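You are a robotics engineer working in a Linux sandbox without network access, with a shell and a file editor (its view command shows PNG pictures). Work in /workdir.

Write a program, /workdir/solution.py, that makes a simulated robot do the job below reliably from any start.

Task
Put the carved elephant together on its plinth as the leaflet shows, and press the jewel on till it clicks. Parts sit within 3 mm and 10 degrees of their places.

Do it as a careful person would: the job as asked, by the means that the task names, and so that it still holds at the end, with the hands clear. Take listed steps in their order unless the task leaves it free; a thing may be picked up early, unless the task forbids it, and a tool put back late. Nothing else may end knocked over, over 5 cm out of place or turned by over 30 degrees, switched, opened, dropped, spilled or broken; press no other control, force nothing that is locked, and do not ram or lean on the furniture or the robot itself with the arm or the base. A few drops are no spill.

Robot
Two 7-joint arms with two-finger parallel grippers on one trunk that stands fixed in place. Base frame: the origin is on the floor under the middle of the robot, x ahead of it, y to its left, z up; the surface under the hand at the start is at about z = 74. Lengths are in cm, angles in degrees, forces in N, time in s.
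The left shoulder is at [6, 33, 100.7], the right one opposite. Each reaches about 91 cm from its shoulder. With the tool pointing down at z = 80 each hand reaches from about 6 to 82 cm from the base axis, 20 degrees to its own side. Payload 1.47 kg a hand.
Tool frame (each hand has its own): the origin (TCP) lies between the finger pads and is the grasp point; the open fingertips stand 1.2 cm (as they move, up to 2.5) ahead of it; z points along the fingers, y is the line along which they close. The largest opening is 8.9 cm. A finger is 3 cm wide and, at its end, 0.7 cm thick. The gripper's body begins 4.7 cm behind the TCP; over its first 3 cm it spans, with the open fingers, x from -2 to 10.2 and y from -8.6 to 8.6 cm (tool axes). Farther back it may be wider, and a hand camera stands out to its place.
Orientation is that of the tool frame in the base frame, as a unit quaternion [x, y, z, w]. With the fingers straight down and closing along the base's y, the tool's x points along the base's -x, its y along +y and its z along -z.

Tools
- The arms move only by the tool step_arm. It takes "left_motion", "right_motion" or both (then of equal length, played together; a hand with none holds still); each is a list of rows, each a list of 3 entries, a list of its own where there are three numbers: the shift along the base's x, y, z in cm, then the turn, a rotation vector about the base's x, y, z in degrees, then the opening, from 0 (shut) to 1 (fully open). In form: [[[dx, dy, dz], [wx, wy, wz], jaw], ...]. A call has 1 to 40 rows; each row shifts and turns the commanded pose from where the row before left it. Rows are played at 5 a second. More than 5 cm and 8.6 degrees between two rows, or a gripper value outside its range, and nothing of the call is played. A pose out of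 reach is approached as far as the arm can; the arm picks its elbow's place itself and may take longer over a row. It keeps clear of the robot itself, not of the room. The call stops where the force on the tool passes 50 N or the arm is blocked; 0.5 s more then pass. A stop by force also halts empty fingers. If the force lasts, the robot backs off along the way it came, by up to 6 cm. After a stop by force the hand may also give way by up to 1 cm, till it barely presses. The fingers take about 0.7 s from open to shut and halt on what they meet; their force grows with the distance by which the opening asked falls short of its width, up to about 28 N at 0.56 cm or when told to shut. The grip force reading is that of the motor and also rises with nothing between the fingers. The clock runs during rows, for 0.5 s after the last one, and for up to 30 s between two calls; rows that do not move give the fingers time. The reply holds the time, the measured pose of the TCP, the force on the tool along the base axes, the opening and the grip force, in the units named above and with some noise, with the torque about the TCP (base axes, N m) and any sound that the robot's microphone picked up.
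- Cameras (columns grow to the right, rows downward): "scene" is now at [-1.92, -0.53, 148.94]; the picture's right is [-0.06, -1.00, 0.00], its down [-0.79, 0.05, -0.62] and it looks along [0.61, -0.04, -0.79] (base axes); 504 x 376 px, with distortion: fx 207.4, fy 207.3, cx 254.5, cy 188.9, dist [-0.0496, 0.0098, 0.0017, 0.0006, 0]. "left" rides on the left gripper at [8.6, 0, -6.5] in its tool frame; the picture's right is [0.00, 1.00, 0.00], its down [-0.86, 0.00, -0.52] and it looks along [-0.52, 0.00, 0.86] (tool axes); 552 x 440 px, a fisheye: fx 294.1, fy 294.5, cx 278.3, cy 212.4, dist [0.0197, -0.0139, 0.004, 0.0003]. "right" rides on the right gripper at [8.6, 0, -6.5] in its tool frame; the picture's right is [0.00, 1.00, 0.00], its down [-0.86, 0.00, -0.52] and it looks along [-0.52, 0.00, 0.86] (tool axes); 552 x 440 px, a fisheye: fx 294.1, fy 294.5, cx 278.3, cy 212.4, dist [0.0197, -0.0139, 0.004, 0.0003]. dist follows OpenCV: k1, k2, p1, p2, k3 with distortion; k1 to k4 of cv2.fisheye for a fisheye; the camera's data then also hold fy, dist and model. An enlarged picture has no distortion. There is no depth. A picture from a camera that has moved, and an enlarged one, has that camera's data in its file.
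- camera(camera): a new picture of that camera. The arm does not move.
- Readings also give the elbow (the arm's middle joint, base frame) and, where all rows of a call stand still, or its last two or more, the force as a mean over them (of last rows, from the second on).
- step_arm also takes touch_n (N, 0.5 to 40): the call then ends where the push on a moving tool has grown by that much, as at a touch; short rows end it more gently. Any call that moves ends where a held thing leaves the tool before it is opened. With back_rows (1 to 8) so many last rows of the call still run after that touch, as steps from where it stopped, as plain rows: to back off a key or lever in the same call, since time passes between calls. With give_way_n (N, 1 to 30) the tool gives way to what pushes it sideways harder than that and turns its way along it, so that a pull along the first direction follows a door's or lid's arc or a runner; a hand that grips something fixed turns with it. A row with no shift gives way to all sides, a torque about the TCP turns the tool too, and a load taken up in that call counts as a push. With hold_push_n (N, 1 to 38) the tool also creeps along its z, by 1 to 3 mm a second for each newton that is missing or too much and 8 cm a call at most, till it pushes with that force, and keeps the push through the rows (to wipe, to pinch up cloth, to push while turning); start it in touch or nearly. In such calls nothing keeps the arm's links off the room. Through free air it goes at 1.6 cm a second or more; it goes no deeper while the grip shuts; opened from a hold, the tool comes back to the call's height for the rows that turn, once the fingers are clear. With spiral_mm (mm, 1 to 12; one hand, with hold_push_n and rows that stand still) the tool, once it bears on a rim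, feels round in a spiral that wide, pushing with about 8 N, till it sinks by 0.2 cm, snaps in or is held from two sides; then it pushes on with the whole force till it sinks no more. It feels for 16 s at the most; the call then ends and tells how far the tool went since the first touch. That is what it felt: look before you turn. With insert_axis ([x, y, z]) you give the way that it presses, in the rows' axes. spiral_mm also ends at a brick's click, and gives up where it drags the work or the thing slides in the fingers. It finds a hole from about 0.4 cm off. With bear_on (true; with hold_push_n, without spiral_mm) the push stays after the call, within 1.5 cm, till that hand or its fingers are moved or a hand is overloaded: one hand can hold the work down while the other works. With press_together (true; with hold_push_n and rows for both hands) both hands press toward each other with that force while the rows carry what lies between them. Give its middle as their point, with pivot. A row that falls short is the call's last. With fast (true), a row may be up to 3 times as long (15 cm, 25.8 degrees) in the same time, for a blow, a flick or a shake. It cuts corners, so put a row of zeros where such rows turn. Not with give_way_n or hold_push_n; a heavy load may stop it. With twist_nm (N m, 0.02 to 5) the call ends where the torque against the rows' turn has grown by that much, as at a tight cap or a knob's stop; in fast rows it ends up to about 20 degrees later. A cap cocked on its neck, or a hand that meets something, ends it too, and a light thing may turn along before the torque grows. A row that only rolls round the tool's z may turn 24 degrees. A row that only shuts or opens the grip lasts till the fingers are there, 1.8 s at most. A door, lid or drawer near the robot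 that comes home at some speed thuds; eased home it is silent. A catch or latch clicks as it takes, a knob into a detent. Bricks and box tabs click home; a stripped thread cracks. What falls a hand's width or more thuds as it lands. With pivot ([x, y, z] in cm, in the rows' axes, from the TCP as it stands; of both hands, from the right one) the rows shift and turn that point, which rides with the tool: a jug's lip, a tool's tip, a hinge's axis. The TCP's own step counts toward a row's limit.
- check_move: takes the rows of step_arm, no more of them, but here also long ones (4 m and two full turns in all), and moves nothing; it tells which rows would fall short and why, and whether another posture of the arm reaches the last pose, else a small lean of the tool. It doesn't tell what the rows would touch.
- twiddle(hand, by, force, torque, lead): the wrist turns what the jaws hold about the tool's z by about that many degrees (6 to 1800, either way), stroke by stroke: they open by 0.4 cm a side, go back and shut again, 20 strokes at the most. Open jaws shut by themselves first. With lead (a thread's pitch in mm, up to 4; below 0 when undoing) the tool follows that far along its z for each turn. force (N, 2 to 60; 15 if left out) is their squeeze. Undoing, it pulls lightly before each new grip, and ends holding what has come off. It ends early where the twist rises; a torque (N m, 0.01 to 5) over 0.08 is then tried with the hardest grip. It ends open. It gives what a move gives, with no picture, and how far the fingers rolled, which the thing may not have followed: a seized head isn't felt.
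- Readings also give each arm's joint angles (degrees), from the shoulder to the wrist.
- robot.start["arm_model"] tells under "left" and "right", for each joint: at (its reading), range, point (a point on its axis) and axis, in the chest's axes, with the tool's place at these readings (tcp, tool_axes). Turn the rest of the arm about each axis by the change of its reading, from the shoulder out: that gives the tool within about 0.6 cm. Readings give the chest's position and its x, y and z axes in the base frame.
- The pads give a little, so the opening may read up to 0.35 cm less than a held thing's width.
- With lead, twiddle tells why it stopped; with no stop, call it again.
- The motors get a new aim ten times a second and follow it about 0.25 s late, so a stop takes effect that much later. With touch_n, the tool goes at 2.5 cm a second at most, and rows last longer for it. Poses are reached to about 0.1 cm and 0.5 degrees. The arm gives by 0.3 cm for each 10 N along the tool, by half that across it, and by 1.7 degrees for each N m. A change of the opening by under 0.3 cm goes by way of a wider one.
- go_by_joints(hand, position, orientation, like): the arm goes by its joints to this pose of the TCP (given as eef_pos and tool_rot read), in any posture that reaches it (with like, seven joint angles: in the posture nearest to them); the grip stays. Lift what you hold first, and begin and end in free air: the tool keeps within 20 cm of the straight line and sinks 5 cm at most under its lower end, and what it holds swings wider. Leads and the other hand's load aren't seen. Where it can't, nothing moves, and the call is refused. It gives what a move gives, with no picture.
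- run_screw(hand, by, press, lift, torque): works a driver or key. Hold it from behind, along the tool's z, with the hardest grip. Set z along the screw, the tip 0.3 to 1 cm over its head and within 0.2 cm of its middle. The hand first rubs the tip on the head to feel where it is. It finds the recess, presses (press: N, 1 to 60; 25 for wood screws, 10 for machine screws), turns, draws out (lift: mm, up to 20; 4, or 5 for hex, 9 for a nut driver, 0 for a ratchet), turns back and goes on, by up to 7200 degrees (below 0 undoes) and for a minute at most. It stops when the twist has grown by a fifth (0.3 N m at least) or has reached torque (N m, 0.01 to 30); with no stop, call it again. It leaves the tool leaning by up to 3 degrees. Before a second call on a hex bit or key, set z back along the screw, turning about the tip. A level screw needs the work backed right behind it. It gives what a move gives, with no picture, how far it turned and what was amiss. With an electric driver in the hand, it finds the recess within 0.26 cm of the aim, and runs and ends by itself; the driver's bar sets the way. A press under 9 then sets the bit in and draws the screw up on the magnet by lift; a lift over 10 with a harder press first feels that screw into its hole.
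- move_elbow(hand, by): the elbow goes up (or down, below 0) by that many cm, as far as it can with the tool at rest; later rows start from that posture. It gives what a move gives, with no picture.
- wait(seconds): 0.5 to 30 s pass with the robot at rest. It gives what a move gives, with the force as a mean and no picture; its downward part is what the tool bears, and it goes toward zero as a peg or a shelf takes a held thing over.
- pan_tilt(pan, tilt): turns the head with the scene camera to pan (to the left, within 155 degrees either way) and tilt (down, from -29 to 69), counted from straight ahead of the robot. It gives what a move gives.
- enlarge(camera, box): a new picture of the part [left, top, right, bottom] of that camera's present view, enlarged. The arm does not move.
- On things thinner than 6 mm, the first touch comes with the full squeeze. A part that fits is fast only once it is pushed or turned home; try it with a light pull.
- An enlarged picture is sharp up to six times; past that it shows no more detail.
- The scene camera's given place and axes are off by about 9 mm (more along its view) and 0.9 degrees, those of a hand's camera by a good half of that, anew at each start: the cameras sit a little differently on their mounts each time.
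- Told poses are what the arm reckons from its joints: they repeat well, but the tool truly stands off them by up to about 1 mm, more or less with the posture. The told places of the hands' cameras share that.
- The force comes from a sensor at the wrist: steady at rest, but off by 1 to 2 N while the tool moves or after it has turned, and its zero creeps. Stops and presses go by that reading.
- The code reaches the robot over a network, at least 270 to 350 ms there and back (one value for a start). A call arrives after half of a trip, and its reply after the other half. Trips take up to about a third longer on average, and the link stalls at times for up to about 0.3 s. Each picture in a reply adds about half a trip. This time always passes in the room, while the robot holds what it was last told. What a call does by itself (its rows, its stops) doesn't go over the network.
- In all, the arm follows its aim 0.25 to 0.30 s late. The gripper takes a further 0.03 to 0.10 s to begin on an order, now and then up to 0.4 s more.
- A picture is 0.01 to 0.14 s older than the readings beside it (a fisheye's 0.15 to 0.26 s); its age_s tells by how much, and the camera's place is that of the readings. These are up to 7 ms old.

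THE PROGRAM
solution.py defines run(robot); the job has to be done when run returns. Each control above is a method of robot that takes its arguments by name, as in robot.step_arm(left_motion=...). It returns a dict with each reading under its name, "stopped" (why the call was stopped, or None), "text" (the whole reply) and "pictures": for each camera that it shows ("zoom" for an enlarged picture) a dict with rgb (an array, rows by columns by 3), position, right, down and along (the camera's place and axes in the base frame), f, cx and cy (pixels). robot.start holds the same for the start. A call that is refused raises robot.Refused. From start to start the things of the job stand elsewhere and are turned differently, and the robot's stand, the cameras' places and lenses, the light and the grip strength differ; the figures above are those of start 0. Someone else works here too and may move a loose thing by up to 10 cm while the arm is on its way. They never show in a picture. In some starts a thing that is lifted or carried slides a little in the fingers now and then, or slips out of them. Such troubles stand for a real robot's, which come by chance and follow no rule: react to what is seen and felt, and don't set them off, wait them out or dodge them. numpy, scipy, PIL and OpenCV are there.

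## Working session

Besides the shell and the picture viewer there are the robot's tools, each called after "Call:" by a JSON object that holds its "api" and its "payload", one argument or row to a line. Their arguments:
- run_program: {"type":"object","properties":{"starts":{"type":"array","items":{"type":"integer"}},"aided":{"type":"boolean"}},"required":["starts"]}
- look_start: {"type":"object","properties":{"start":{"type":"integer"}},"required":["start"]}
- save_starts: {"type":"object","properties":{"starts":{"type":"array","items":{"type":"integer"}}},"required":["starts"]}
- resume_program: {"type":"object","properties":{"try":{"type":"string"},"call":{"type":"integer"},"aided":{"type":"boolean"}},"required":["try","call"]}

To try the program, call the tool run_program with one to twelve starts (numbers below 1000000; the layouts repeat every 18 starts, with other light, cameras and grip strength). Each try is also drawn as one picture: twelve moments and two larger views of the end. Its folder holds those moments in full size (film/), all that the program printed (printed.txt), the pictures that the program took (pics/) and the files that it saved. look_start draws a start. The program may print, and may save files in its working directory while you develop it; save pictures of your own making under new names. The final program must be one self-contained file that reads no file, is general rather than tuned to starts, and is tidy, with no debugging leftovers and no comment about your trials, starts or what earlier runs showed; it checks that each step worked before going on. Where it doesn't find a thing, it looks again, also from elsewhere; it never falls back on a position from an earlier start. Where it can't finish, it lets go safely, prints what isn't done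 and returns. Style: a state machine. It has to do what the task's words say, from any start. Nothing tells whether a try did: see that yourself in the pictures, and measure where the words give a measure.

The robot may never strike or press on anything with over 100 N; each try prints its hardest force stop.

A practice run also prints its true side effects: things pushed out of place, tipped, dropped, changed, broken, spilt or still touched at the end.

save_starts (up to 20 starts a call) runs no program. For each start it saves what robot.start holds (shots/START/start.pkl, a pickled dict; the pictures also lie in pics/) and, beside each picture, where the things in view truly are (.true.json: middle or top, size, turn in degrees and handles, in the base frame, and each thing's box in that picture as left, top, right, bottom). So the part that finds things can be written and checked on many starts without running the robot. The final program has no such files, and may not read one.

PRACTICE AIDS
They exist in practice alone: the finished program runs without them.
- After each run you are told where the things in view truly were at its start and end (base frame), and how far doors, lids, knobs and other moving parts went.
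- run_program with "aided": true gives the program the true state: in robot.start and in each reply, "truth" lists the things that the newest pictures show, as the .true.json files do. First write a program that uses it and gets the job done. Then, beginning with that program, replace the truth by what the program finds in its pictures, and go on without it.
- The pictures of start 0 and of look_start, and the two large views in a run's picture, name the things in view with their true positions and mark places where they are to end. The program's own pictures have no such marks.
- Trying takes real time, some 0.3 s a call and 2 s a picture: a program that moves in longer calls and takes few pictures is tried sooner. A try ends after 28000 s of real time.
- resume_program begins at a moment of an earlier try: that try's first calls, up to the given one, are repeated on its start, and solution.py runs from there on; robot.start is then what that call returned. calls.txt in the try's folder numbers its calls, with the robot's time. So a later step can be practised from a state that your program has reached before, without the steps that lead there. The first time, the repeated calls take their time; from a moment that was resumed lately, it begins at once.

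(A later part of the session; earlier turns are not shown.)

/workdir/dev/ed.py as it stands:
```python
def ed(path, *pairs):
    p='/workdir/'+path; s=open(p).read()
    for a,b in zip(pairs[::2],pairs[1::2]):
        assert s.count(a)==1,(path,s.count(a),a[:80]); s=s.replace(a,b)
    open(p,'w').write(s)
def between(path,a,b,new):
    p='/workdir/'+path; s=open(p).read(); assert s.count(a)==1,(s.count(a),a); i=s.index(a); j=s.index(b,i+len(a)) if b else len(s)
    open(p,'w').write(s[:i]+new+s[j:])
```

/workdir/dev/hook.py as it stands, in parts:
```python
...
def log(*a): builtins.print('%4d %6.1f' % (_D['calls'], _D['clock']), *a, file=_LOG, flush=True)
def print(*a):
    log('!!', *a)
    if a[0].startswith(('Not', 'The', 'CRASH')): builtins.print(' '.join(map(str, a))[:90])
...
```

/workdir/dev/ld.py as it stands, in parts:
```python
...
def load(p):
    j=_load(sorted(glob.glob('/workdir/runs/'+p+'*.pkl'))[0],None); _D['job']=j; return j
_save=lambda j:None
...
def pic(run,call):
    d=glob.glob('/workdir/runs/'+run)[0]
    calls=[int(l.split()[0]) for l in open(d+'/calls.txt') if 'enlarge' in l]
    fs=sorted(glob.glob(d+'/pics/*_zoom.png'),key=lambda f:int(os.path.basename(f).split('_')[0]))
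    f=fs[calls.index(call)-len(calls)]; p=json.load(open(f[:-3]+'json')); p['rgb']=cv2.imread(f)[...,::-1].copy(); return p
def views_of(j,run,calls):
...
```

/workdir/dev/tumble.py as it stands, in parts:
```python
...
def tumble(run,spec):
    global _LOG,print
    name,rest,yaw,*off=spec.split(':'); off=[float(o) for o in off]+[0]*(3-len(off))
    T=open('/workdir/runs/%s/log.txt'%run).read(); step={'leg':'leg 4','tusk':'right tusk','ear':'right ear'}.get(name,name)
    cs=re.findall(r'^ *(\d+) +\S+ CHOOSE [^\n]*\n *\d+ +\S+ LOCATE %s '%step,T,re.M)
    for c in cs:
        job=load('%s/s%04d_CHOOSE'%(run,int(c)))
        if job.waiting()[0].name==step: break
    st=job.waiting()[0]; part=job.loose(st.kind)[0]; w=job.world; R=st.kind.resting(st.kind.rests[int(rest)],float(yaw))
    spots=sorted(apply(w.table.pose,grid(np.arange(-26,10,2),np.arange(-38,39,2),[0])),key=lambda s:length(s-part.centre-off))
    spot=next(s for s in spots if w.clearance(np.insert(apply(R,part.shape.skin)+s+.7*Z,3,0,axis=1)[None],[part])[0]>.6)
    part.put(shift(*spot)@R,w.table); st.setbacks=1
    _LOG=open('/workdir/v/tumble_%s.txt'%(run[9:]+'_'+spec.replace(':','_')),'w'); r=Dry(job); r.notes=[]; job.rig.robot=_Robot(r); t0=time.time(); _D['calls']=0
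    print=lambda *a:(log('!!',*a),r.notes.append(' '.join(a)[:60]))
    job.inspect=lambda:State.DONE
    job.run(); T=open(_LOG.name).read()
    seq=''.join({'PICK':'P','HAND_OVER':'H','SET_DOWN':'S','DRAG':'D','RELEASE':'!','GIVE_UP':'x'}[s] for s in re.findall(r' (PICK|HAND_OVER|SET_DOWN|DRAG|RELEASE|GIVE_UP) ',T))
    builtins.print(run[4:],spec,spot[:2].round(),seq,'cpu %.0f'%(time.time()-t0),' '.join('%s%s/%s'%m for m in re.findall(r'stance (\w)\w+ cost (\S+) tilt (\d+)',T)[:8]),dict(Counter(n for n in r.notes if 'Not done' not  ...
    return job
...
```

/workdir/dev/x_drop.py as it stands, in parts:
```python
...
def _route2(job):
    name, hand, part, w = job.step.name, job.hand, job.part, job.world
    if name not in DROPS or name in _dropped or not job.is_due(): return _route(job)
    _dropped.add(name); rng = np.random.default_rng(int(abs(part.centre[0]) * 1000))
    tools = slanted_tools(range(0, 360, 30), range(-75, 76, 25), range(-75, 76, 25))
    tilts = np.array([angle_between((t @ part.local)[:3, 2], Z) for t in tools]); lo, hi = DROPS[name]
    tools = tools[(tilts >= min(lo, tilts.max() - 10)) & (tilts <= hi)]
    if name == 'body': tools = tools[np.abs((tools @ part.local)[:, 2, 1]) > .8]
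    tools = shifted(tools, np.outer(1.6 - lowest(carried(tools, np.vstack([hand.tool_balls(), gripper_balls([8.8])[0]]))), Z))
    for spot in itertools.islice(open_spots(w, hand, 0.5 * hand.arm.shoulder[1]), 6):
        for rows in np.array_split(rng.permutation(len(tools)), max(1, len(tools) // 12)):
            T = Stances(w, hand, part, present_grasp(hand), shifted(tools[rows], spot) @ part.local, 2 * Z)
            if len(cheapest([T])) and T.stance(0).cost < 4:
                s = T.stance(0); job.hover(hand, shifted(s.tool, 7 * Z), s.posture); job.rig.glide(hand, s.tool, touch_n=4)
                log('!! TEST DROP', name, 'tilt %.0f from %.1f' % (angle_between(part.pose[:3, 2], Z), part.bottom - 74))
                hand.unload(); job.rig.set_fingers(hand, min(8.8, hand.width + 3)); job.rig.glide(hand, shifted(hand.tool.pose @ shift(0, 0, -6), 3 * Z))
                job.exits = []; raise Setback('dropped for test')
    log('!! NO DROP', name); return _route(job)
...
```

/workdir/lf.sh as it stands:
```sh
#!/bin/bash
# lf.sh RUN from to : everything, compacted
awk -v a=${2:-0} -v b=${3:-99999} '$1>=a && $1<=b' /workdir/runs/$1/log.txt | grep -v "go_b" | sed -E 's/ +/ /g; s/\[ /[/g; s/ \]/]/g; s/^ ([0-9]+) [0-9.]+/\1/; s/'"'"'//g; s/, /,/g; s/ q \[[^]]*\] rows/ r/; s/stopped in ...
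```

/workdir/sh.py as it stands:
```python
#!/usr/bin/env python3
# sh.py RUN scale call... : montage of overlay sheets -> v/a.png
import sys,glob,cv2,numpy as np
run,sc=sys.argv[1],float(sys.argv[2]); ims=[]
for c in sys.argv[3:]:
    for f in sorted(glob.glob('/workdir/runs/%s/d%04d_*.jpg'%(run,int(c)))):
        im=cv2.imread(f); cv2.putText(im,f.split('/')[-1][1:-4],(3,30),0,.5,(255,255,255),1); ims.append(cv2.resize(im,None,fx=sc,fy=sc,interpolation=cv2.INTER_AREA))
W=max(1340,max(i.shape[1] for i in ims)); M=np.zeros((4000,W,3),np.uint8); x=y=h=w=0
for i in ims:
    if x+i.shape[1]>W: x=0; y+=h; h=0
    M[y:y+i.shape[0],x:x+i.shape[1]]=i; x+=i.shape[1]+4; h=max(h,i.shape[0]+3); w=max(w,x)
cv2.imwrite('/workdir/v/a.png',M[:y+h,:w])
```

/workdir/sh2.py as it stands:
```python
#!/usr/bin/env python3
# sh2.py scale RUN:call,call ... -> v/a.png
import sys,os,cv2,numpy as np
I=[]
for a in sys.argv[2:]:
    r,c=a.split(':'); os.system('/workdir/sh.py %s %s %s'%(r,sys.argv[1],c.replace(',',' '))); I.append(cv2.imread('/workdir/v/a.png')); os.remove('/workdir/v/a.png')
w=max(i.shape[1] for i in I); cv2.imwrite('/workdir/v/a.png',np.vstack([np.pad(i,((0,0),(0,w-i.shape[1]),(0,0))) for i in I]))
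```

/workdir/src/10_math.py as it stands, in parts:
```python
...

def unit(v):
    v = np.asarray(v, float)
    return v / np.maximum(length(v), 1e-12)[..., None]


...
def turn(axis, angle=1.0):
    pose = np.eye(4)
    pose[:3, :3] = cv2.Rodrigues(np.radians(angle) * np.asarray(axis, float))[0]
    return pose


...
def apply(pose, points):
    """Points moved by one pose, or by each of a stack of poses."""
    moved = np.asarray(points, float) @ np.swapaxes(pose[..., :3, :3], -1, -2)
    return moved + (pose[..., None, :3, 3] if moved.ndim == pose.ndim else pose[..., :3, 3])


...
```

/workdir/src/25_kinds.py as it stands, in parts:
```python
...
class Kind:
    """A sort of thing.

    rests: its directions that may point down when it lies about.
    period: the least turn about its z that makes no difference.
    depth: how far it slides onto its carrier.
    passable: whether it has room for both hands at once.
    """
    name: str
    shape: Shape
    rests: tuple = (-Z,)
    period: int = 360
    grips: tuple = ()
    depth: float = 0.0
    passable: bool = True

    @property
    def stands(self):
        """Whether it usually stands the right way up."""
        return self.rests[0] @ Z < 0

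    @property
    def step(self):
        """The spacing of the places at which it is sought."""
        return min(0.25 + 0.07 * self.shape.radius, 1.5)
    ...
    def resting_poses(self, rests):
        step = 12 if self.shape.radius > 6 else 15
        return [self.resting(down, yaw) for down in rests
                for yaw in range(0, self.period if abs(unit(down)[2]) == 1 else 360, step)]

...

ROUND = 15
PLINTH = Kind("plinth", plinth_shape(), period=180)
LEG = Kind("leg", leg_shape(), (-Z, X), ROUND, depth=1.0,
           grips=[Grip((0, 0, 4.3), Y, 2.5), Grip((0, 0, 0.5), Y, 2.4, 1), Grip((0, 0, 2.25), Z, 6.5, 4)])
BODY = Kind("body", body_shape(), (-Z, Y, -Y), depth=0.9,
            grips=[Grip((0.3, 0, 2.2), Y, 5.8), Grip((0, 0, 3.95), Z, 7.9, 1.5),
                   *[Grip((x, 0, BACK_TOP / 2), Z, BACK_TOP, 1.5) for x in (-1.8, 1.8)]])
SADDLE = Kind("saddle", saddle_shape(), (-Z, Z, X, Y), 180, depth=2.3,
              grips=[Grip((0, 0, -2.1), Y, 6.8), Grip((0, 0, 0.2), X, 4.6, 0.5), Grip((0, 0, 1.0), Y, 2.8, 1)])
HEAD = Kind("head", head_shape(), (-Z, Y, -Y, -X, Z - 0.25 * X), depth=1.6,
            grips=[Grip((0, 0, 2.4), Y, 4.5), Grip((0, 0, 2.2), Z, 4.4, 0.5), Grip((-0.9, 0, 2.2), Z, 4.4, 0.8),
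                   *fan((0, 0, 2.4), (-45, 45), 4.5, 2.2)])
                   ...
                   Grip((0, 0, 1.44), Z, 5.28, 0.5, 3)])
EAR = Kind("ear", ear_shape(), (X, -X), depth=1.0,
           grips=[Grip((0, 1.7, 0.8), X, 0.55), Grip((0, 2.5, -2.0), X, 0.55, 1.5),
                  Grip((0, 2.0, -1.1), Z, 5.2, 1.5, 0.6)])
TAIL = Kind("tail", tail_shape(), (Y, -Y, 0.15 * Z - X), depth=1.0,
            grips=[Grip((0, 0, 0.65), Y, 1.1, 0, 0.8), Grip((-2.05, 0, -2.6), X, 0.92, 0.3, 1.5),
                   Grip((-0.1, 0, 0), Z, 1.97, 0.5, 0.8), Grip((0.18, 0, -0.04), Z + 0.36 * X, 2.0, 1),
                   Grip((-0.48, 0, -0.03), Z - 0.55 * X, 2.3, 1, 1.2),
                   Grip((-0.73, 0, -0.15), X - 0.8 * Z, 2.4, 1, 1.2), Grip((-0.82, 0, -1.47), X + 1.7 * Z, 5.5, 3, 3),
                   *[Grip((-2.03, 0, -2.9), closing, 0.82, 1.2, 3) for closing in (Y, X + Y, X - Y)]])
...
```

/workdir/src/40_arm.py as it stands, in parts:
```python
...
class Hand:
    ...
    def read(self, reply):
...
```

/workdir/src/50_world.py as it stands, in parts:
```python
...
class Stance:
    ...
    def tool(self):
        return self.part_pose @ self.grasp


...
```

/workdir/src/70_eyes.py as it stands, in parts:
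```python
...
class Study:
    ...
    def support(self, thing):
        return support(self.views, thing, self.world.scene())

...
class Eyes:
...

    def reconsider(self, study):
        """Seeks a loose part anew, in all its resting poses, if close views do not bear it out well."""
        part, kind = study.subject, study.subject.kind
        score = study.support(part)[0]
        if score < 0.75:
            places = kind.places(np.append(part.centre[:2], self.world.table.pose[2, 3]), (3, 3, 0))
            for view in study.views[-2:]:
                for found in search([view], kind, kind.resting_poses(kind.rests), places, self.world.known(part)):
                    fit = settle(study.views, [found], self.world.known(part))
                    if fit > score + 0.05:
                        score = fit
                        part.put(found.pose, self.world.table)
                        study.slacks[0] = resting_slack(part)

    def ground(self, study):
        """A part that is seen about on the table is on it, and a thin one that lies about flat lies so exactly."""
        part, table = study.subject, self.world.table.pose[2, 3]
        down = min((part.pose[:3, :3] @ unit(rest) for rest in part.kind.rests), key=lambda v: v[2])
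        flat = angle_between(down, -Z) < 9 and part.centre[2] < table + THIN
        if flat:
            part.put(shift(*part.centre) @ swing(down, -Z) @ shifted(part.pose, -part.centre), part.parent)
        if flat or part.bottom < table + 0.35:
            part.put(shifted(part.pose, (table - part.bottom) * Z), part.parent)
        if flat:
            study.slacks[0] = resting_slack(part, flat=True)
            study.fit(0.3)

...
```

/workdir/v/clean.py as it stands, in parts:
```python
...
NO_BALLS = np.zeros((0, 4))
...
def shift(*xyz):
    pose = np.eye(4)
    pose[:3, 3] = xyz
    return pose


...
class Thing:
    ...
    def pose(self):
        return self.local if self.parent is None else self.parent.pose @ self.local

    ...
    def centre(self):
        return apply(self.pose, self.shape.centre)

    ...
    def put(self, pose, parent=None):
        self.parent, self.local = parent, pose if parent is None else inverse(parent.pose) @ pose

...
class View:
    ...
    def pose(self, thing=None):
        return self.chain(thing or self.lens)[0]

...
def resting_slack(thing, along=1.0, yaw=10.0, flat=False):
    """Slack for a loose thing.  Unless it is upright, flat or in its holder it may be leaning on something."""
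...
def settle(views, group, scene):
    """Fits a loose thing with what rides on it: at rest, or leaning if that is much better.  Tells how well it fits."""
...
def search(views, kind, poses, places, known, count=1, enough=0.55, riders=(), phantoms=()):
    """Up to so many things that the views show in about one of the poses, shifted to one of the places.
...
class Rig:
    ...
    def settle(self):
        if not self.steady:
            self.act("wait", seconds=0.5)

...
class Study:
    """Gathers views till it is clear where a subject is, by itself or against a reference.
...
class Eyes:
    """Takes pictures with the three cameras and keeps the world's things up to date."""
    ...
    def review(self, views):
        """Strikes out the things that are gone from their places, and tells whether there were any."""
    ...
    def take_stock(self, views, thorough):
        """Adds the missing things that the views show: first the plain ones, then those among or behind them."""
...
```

View /workdir/v/a.png

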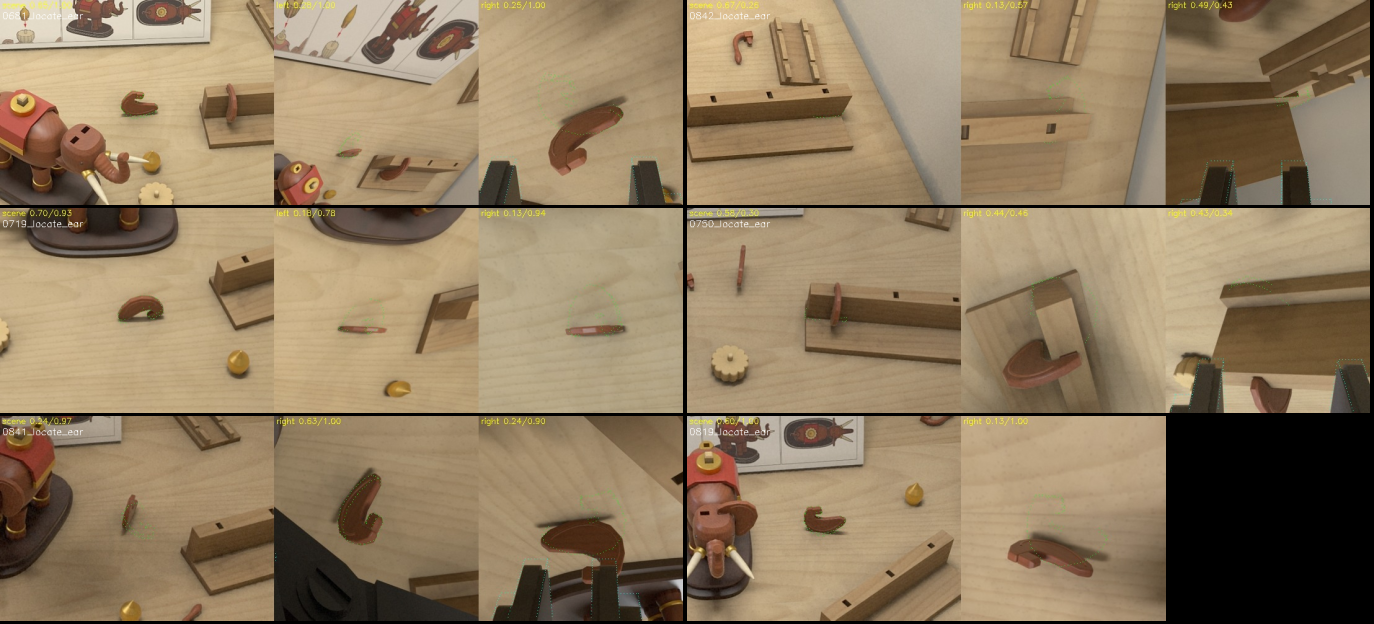

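```bash
cd /workdir; cat > v/t.py <<'EOF'
exec(open('/workdir/dev/ld.py').read())
sh=EAR.shape; com=np.array([0,1.89,-.57]); A=np.arange(0,360,1.); D=np.c_[0*A,np.cos(np.radians(A)),np.sin(np.radians(A))]
h=((sh.points-com)@D.T).max(0); hc=((sh.points-sh.centre)@D.T).max(0)
for k in range(360):
    if h[k]<h[k-1] and h[k]<=h[(k+1)%360]: print(k,D[k],'h %.2f centre %.2f'%(h[k],74+hc[k]))
print(h[::10].round(2))
EOF
export OMP_NUM_THREADS=1 OPENBLAS_NUM_THREADS=1; python3 v/t.py; W=140 ./lf.sh 033_start103 504 560 | grep -v " step " | head -24; for s in 120 125 126 127 123; do grep -B1 -E "(saddle|body|head|right tusk): the part is not" runs/034_start$s/log.txt | cut -c1-190 | sed "s/^/$s /;s/  */ /g" | grep -v -e '--' -e '!!'; done
```

```text
17 [0.   0.96 0.29] h 1.83 centre 76.22
54 [0.   0.59 0.81] h 1.91 centre 76.42
84 [0.   0.1  0.99] h 1.99 centre 76.44
105 [ 0.   -0.26  0.97] h 2.09 centre 76.42
222 [ 0.   -0.74 -0.67] h 1.94 centre 75.45
348 [ 0.    0.98 -0.21] h 1.82 centre 76.01
[1.88 1.87 1.86 1.94 1.97 1.93 1.97 2.02 2.01 2.04 2.09 2.16 2.26 2.48 2.64 2.71 2.71 2.62 2.45 2.34 2.27 2.15 1.98 2.2  2.49 2.7  2.83 2.88 2.89 2.81 2.65 2.46 2.26 2.02 1.93 1.83]
508 !! left ear: the ear slipped out of the fingers
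508 RECOVER left ear 
509 SEEK left ear 
517 stock ear .78 [39. -17.] MISSING []
517 CHOOSE left ear 
517 LOCATE left ear 
520 fit ear [s,l,r] moved [.08 .04 .2 .85 .08 -.85] d.073 sup [.76 .91] 
520 PLAN left ear 
520 stance right cost 1.5 tilt 25 tip [-0. 2.87 .78] dir [-0. .5 -.87]
520 APPROACH left ear 
524 fit ear [s,l,r,r] moved [-.03 .02 .01 .16 .07 -.16] d.061 sup [.78 .91] 
524 PICK left ear 
528 ROUTE left ear 
530 fit ear [r,s] moved [-.03 -.01 -0. -.22 -.02 -.59] d.059 sup [.85 1.] 
530 stance right cost .6 tilt 30 tip [-.01 2.89 .78] dir [-0. .5 -.86]
530 CARRY left ear 
535 fit ear [s,l,r] moved [-.02 -.08 .13 -2.45 -.28 -.41] d.084 sup [.74 .95] ref [.88 .95] err [.19 7.06 2.34] 
536 ALIGN left ear 
545 fit ear [s,r,l,l] moved [-.01 .02 .09 -3.04 .13 -.07] d.057 sup [.91 .84] ref [.88 .94] err [.15 2.02 3.52] 
556 fit ear [s,l,r,l,l] moved [.01 .02 -.01 -.62 -.03 .42] d.044 sup [.9 .76] ref [.88 .96] err [.06 1.92 .76] 
556 INSERT left ear 
558 VERIFY left ear 
120 346 637.1 fit saddle ['s', 'l', 'r', 'l'] moved [ 0.01 0.02 0. 0. 0. -0.01] doubt 0.051 sup [0.69 1. ] true-est [-2.43 -4.95 0.11] yaw 122.0/125 tilt 0
125 361 638.1 fit saddle ['s', 'l', 'r'] moved [-0.1 0.14 0.3 -4.02 1.85 2.02] doubt 0.109 sup [0.46 1. ] true-est [ 0.9 -0.8 0.66] yaw -136.0/-135 tilt 131
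125 373 669.0 fit saddle ['s', 'l', 'r'] moved [-0.3 0.27 0.21 0.04 -2.43 4.17] doubt 0.117 sup [0.37 1. ] true-est [ 0.32 -0.22 -0.88] yaw -136.0/49 tilt 131
126 270 505.5 fit body ['s', 'l', 'r', 'l'] moved [ 0. -0.01 -0.02 0. -0. -0. ] doubt 0.052 sup [0.58 1. ] true-est [-5.36 -7.49 0.1 ] yaw 89.0/111 tilt 0
127 527 1071.9 CHOOSE head (real 1644 cpu 325)
123 632 1183.9 fit tusk ['r', 'r'] moved [ 0.07 -0.09 0.2 2.33 -10.95 0.06] doubt 0.106 sup [0.19 1. ] true-est [-35.08 26.63 -0.36] yaw -49.0/-22 tilt 92
123 646 1207.2 fit tusk ['r', 'r'] moved [ 0.14 -0.04 0. 0.17 14.35 -0.04] doubt 0.156 sup [0.25 0.87] true-est [-42.05 27.26 0.5 ] yaw -49.0/-176 tilt 92
123 661 1232.7 fit tusk ['r', 'r'] moved [-0.02 0.05 -0.17 1.87 1.01 -0.17] doubt 0.134 sup [0.15 1. ] true-est [-37.71 25.12 -0.16] yaw -49.0/164 tilt 92
```

```bash
cd /workdir && cat > v/t.py <<'EOF'
exec(open('/workdir/dev/ld.py').read())
for sh,com in ((TAIL.shape,np.array([-.99,0,-.66])),(HEAD.shape,np.array([.61,0,2.2])),(BODY.shape,np.array([.36,0,2.57]))):
  A=np.arange(0,360,1.); D=np.c_[np.cos(np.radians(A)),0*A,np.sin(np.radians(A))]
  H=((sh.points-com)@D.T); h=H.max(0); print()
  for k in range(360):
    if h[k]<h[k-1] and h[k]<=h[(k+1)%360]: print(k,D[k],'h %.2f halfwidth %.2f'%(h[k],np.abs(sh.points[H[:,k]>h[k]-.04,1]).max()), 'rise at 10deg %.2f %.2f'%(h[k-10]-h[k],h[(k+10)%360]-h[k]))
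EOF
export OMP_NUM_THREADS=1 OPENBLAS_NUM_THREADS=1; python3 v/t.py; grep -n "rests" src/*.py | grep -v 25_kinds | cut -c1-170; grep -h "fit tail" runs/0[23]*/log.txt | grep -o "tilt [0-9]*" | sort | uniq -c | sort -k1,1nr | head -12 | tr '\n' ' '
```

```text
88 [0.03 0.   1.  ] h 1.62 halfwidth 0.54 rise at 10deg 0.21 -0.01
153 [-0.89  0.    0.45] h 1.20 halfwidth 0.13 rise at 10deg 0.10 0.01
171 [-0.99  0.    0.16] h 1.19 halfwidth 0.12 rise at 10deg 0.02 0.39
322 [ 0.79  0.   -0.62] h 1.11 halfwidth 0.17 rise at 10deg 0.49 0.07

35 [0.82 0.   0.57] h 6.11 halfwidth 0.45 rise at 10deg 0.00 -0.04
103 [-0.22  0.    0.97] h 2.67 halfwidth 0.88 rise at 10deg 0.85 0.27
147 [-0.84  0.    0.54] h 3.16 halfwidth 0.52 rise at 10deg 0.04 -0.04
181 [-1.    0.   -0.02] h 2.90 halfwidth 0.58 rise at 10deg 0.08 0.06
211 [-0.86  0.   -0.52] h 3.10 halfwidth 0.54 rise at 10deg -0.03 0.07
270 [-0.  0. -1.] h 2.20 halfwidth 1.60 rise at 10deg 0.36 0.27

64 [0.44 0.   0.9 ] h 4.78 halfwidth 0.33 rise at 10deg 1.02 0.34
119 [-0.48  0.    0.87] h 5.00 halfwidth 0.33 rise at 10deg 0.27 0.52
155 [-0.91  0.    0.42] h 6.11 halfwidth 0.21 rise at 10deg -0.08 -0.08
174 [-0.99  0.    0.1 ] h 5.88 halfwidth 0.38 rise at 10deg 0.16 0.11
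204 [-0.91  0.   -0.41] h 5.85 halfwidth 0.36 rise at 10deg 0.09 -0.05
270 [-0.  0. -1.] h 2.57 halfwidth 2.56 rise at 10deg 0.87 0.75
src/50_world.py:413:        rests = np.array([shift(*spot) @ part.kind.resting(down, quarter + yaw) @ spin for down in part.kind.rests
src/50_world.py:415:        drops = np.maximum(0, spot[2] + 0.15 - lowest(carried(rests, gripper)))
src/50_world.py:416:        rests, drops = (values[drops <= min(drops.min() + 0.05, 0.8)] for values in (rests, drops))
src/50_world.py:417:        if len(rests):
src/50_world.py:418:            options = Stances(world, hand, part, present_grasp(hand), shifted(rests, np.outer(drops, Z)), 2 * Z)
src/50_world.py:420:                yield options.stance(0), rests[options.proven(0).argmin()]
src/70_eyes.py:211:            poses = kind.resting_poses(kind.rests if thorough or kind is TAIL else kind.rests[:1])
src/70_eyes.py:288:                for found in search([view], kind, kind.resting_poses(kind.rests), places, self.world.known(part)):
src/70_eyes.py:298:        down = min((part.pose[:3, :3] @ unit(rest) for rest in part.kind.rests), key=lambda v: v[2])
    288 tilt 90      29 tilt 7      26 tilt 1      25 tilt 0      24 tilt 89      16 tilt 97      10 tilt 49      10 tilt 77       6 tilt 91       5 tilt 113       5 tilt 61       4 tilt 105 
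```

```bash
cd /workdir && cat > v/e.py <<'EOF'
exec(open('/workdir/dev/ed.py').read())
ed('src/25_kinds.py','''    passable: whether it has room for both hands at once.
''','''    passable: whether it has room for both hands at once.
    perches: like its rests, but so unsteady that only a fall leaves it so.
''','''    passable: bool = True
''','''    passable: bool = True
    perches: tuple = ()
''','''(-Z, Y, -Y), depth=0.9,''','''(-Z, Y, -Y), depth=0.9, perches=(Z + 0.5 * X, Z - 0.5 * X),''',
'''(-Z, Z, X, Y), 180, depth=2.3,''','''(-Z, Z, X), 180, depth=2.3, perches=(Y, Y + 0.87 * Z),''',
'''(X, -X), depth=1.0,
''','''(X, -X), depth=1.0,
           perches=tuple(apply(turn(X, angle), Y) for angle in (-12, 17, 54, 84, 105, 222)),
''','''0.15 * Z - X), depth=1.0,''','''0.15 * Z - X), depth=1.0, perches=(Z, 0.5 * Z - X, X - 0.8 * Z),''')
ed('src/70_eyes.py','''            poses = kind.resting_poses(kind.rests if thorough or kind is TAIL else kind.rests[:1])
''','''            usual = kind.rests if kind is TAIL else kind.rests[:1]
            poses = kind.resting_poses(kind.rests + kind.perches if thorough else usual)
''')
between('src/70_eyes.py','    def reconsider(self, study):','    def ground(self, study):','''    def reconsider(self, study):
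        """Seeks a loose part anew if close views do not bear it out well: at rest, and then any way up."""
        part, kind = study.subject, study.subject.kind
        score, known = study.support(part)[0], self.world.known(part)
        places = kind.places(np.append(part.centre[:2], self.world.table.pose[2, 3]), (3, 3, 0))
        for downs, good in ((kind.rests + kind.perches, 0.75), (ALL_ROUND, 0.62)):
            for view in study.views[-2:]:
                for found in search([view], kind, kind.resting_poses(downs), places, known) if score < good else ():
                    fit = settle(study.views, [found], known)
                    if fit > score + 0.05:
                        score = fit
                        part.put(found.pose, self.world.table)
                        study.slacks[0] = resting_slack(part)

''')
ed('src/10_math.py','''def unit(v):''','''def unit(v):''')
EOF
python3 v/e.py; grep -n "def ground" src/70_eyes.py; sed -n '/^def grid/,/^def /p' src/10_math.py; cat dev/ed.py
```

```text
296:    def ground(self, study):
def grid(*axes):
    return np.array(list(itertools.product(*axes)), float)


def box_distance(points, low, high):
def ed(path, *pairs):
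    p='/workdir/'+path; s=open(p).read()
    for a,b in zip(pairs[::2],pairs[1::2]):
        assert s.count(a)==1,(path,s.count(a),a[:80]); s=s.replace(a,b)
    open(p,'w').write(s)
def between(path,a,b,new):
    p='/workdir/'+path; s=open(p).read(); assert s.count(a)==1,(s.count(a),a); i=s.index(a); j=s.index(b,i+len(a)) if b else len(s)
    open(p,'w').write(s[:i]+new+s[j:])
```

```bash
cd /workdir && cat > v/e.py <<'EOF'
exec(open('/workdir/dev/ed.py').read())
ed('src/25_kinds.py','''ROUND = 15
''','''ROUND = 15
ALL_ROUND = [apply(turn(Z, 137.5 * k), np.array([np.sqrt(1 - z * z), 0, z]))
             for k, z in enumerate(np.linspace(-0.98, 0.98, 60))]
''')
EOF
python3 v/e.py; cat > v/t.py <<'EOF'
exec(open('/workdir/dev/ld.py').read())
_sheet=lambda *a,**k:None; _LOG=open('/dev/null','w')
def calls(run,a,b): return [int(l.split()[0]) for l in open('/workdir/runs/'+run+'/calls.txt') if 'enlarge' in l and a<int(l.split()[0])<=b]
for s in sys.argv[2:]:
    s,name=s.split(':'); run='034_start'+s; T=open('/workdir/runs/%s/log.txt'%run).read(); T=T[T.index('TEST DROP '+name):]; K={k.name:k for k in Eyes.STOCK}[name.split()[-1]]
    c=int(re.search(r'(\d+) +\S+ SEEK',T)[1]); j=load('%s/s%04d_SEEK'%(run,c)); e=int(re.search(r'(\d+) +\S+ +stock',T)[1])
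    if sys.argv[1]=='stock':
        V=views_of(j,run,calls(run,c,e)); t0=time.time()
        for v in V: v.spheres=NO_BALLS
        j.eyes.review(V); old=list(j.world.things); j.eyes.take_stock(V,True)
        print(s,[(t.kind.name,t.centre,t.pose[2,:3]*-1,np.round(support(V,t,j.world.known()),2)) for t in j.world.things if t not in old],'%.0fs'%(time.time()-t0),flush=True)
    else:
        m=re.search(r'(\d+) +\S+ LOCATE',T); c=int(m[1]); e=int(re.search(r'(\d+) +\S+ +fit',T[m.end():])[1]); j=load('%s/s%04d_LOCATE'%(run,c)); p=j.part; keep=p.kind.perches; p.kind.perches=()
        for h in j.rig.hands: h.tool.local=shift(0,0,200)
        st=Study(j.eyes,p,[resting_slack(p)],p.centre,5); st.views=views_of(j,run,calls(run,c,e)); t0=time.time(); st.fit(.8); a=st.support(p); j.eyes.reconsider(st)
        print(s,p.kind.name,len(st.views),np.round(a,2),'->',np.round(st.support(p),2),p.centre,-p.pose[2,:3],'%.0fs'%(time.time()-t0),flush=True); p.kind.perches=keep
EOF
export OMP_NUM_THREADS=1 OPENBLAS_NUM_THREADS=1; L=""; for s in 121 122 123 124 125 126 127; do L="$L $s:left"; done
sed -i "s/s,name=s.split(':');/s,name=s.split(':'); name=name.replace('left','left ear').replace('right','right tusk');/" v/t.py
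(python3 v/t.py stock $L 125:saddle 123:right 127:head > v/o1.txt 2>&1 & python3 v/t.py any 122:left 123:left 124:left 127:left 125:saddle > v/o2.txt 2>&1; wait); cat v/o1.txt v/o2.txt | sed 's/array//g;s/  */ /g' | cut -c1-200
```

```text
121 [('ear', ([ 53.22, -18.5 , 76.45]), ([0. , 0.96, 0.3 ]), ([0.9, 1. ]))] 8s
122 [('ear', ([49.7 , -9.64, 75.43]), ([-0. , -0.75, -0.66]), ([0.83, 1. ]))] 7s
123 [('ear', ([ 69.38, -24.05, 76.48]), ([0.08, 0.09, 0.99]), ([0.83, 1. ]))] 9s
124 [('ear', ([ 61.86, -13.5 , 75.96]), ([-0. , 0.98, -0.2 ]), ([0.82, 1. ]))] 9s
125 [('ear', ([ 44.36, -16.57, 75.45]), ([-0.01, -0.74, -0.68]), ([0.91, 1. ]))] 7s
126 [('ear', ([ 67.16, -16.47, 75.45]), ([-0. , -0.75, -0.66]), ([0.97, 1. ]))] 9s
127 [('ear', ([ 65.82, -19.27, 76.17]), ([-0.01, 0.95, 0.32]), ([0.88, 1. ]))] 10s
125 [('saddle', ([40.85, -9.4 , 76.4 ]), ([0.01, 0.75, 0.66]), ([0.79, 1. ]))] 6s
123 [('tusk', ([ 97.17, -47.23, 74.54]), ([1. , 0. , 0.02]), ([0.71, 1. ]))] 3s
127 [] 24s
122 ear 2 [0.9 0.92] -> [0.9 0.92] [ 53.18 -28.06 78.1 ] [-0. 0.06 -1. ] 0s
123 ear 2 [0.88 0.87] -> [0.88 0.87] [ 62.52 -39.06 78.2 ] [ 0.01 0.07 -1. ] 0s
124 ear 3 [0.39 1. ] -> [0.53 1. ] [ 62.2 -13.72 76.34] [ 0.03 0.96 -0.28] 8s
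127 ear 2 [0.82 0.92] -> [0.82 0.92] [ 53.1 -25.25 78.03] [ 0. 0.06 -1. ] 0s
125 saddle 3 [0.45 1. ] -> [0.68 1. ] [40.83 -9.64 77.07] [0.01 0.76 0.65] 6s
```

```bash
cd /workdir; W=130 ./lf.sh 034_start123 606 690 | grep -E "stock|!!|fit"; W=130 ./lf.sh 034_start127 470 580 | grep -E "stock|!!|fit" | awk '{k=$0; sub(/^[0-9]+ /,"",k); if(k!=p) print; p=k}' | head -14
```

```text
608 fit tusk [s,r,r] moved [.01 -.02 .01 .07 -.09 .01] d.062 sup [.94 .95] true-est [.01 .12 -.17]
616 !! TEST DROP right tusk tilt 90 from 2.6
618 !! right tusk: dropped for test
626 stock tusk .00 [97. -47.] MISSING []
632 fit tusk [r,r] moved [.07 -.09 .2 2.33 -10.95 .06] d.106 sup [.19 1.] true-est [-35.08 26.63 -.36]
632 !! right tusk: the part is not where it was
640 stock tusk .00 [104. -48.] MISSING []
646 fit tusk [r,r] moved [.14 -.04 0. .17 14.35 -.04] d.156 sup [.25 .87] true-est [-42.05 27.26 .5]
646 !! right tusk: the part is not where it was
655 stock tusk .00 [100. -46.] MISSING []
661 fit tusk [r,r] moved [-.02 .05 -.17 1.87 1.01 -.17] d.134 sup [.15 1.] true-est [-37.71 25.12 -.16]
661 !! right tusk: the part is not where it was
669 stock tusk .82 [62. -21.] MISSING []
674 fit tusk [s,l,r] moved [-.43 -.22 .23 -6.9 11.71 1.03] d.096 sup [.79 1.] true-est [-.11 .13 -.09]
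674 fit tusk [s,l,r] moved [-0. -.03 0. -.82 .06 0.] d.096 sup [.77 1.] true-est [-.1 .12 -.1]
678 fit tusk [s,l,r,r] moved [-0. -.03 -.03 .52 0. 0.] d.079 sup [.8 1.] true-est [-.09 .07 -.1]
684 fit tusk [r,s] moved [-.01 .01 0. -.18 -.01 .03] d.055 sup [.72 .85] true-est [.02 -.03 -.12]
690 fit tusk [s,r,l,l] moved [-.05 .03 -.01 .36 1.43 .35] d.076 sup [.77 .88] true-est [-.01 -.02 -.14]
473 stock MISSING [head]
527 !! head: the part is not in sight
535 stock MISSING [head]
538 stock head .76 [65. -21.] MISSING []
543 fit head [s,r,r] moved [.31 .1 .13 -.2 -.1 -.28] d.078 sup [.84 1.] true-est [-.03 .03 .14]
548 fit head [s,r,r,r] moved [-.03 .01 -.01 .04 -.02 -.02] d.070 sup [.85 1.] true-est [-.02 .03 .16]
554 fit head [r] moved [.11 .06 -.09 .73 -.22 -.36] d.042 sup [.82 1.] true-est [-.01 .04 .06]
558 fit head [r,l] moved [.04 .05 0. -.18 .23 -.77] d.057 sup [.86 1.] true-est [-.05 -.05 .04]
565 fit head [s,l,r] moved [-.01 -.01 -0. -.17 -.12 -.21] d.080 sup [.89 1.] ref [.73 .85] err [.17 7.4 .46] true-est [.13 .01 .12
575 fit head [l,r,l,l] moved [-.01 0. 0. 0. .09 -.05] d.051 sup [.9 .92] ref [.8 .74] err [.06 2.57 .51] true-est [.06 .06 .1]
579 fit head [l,r] moved [.02 -0. 0. .03 -.03 .05] d.095 sup [.92 1.] ref [.79 .15] err [.03 -.08 .55] true-est [.08 .04 .15]
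```

```bash
cd /workdir && ./sh2.py 0.62 034_start123:626 034_start127:473
```

```text
(no output)
```

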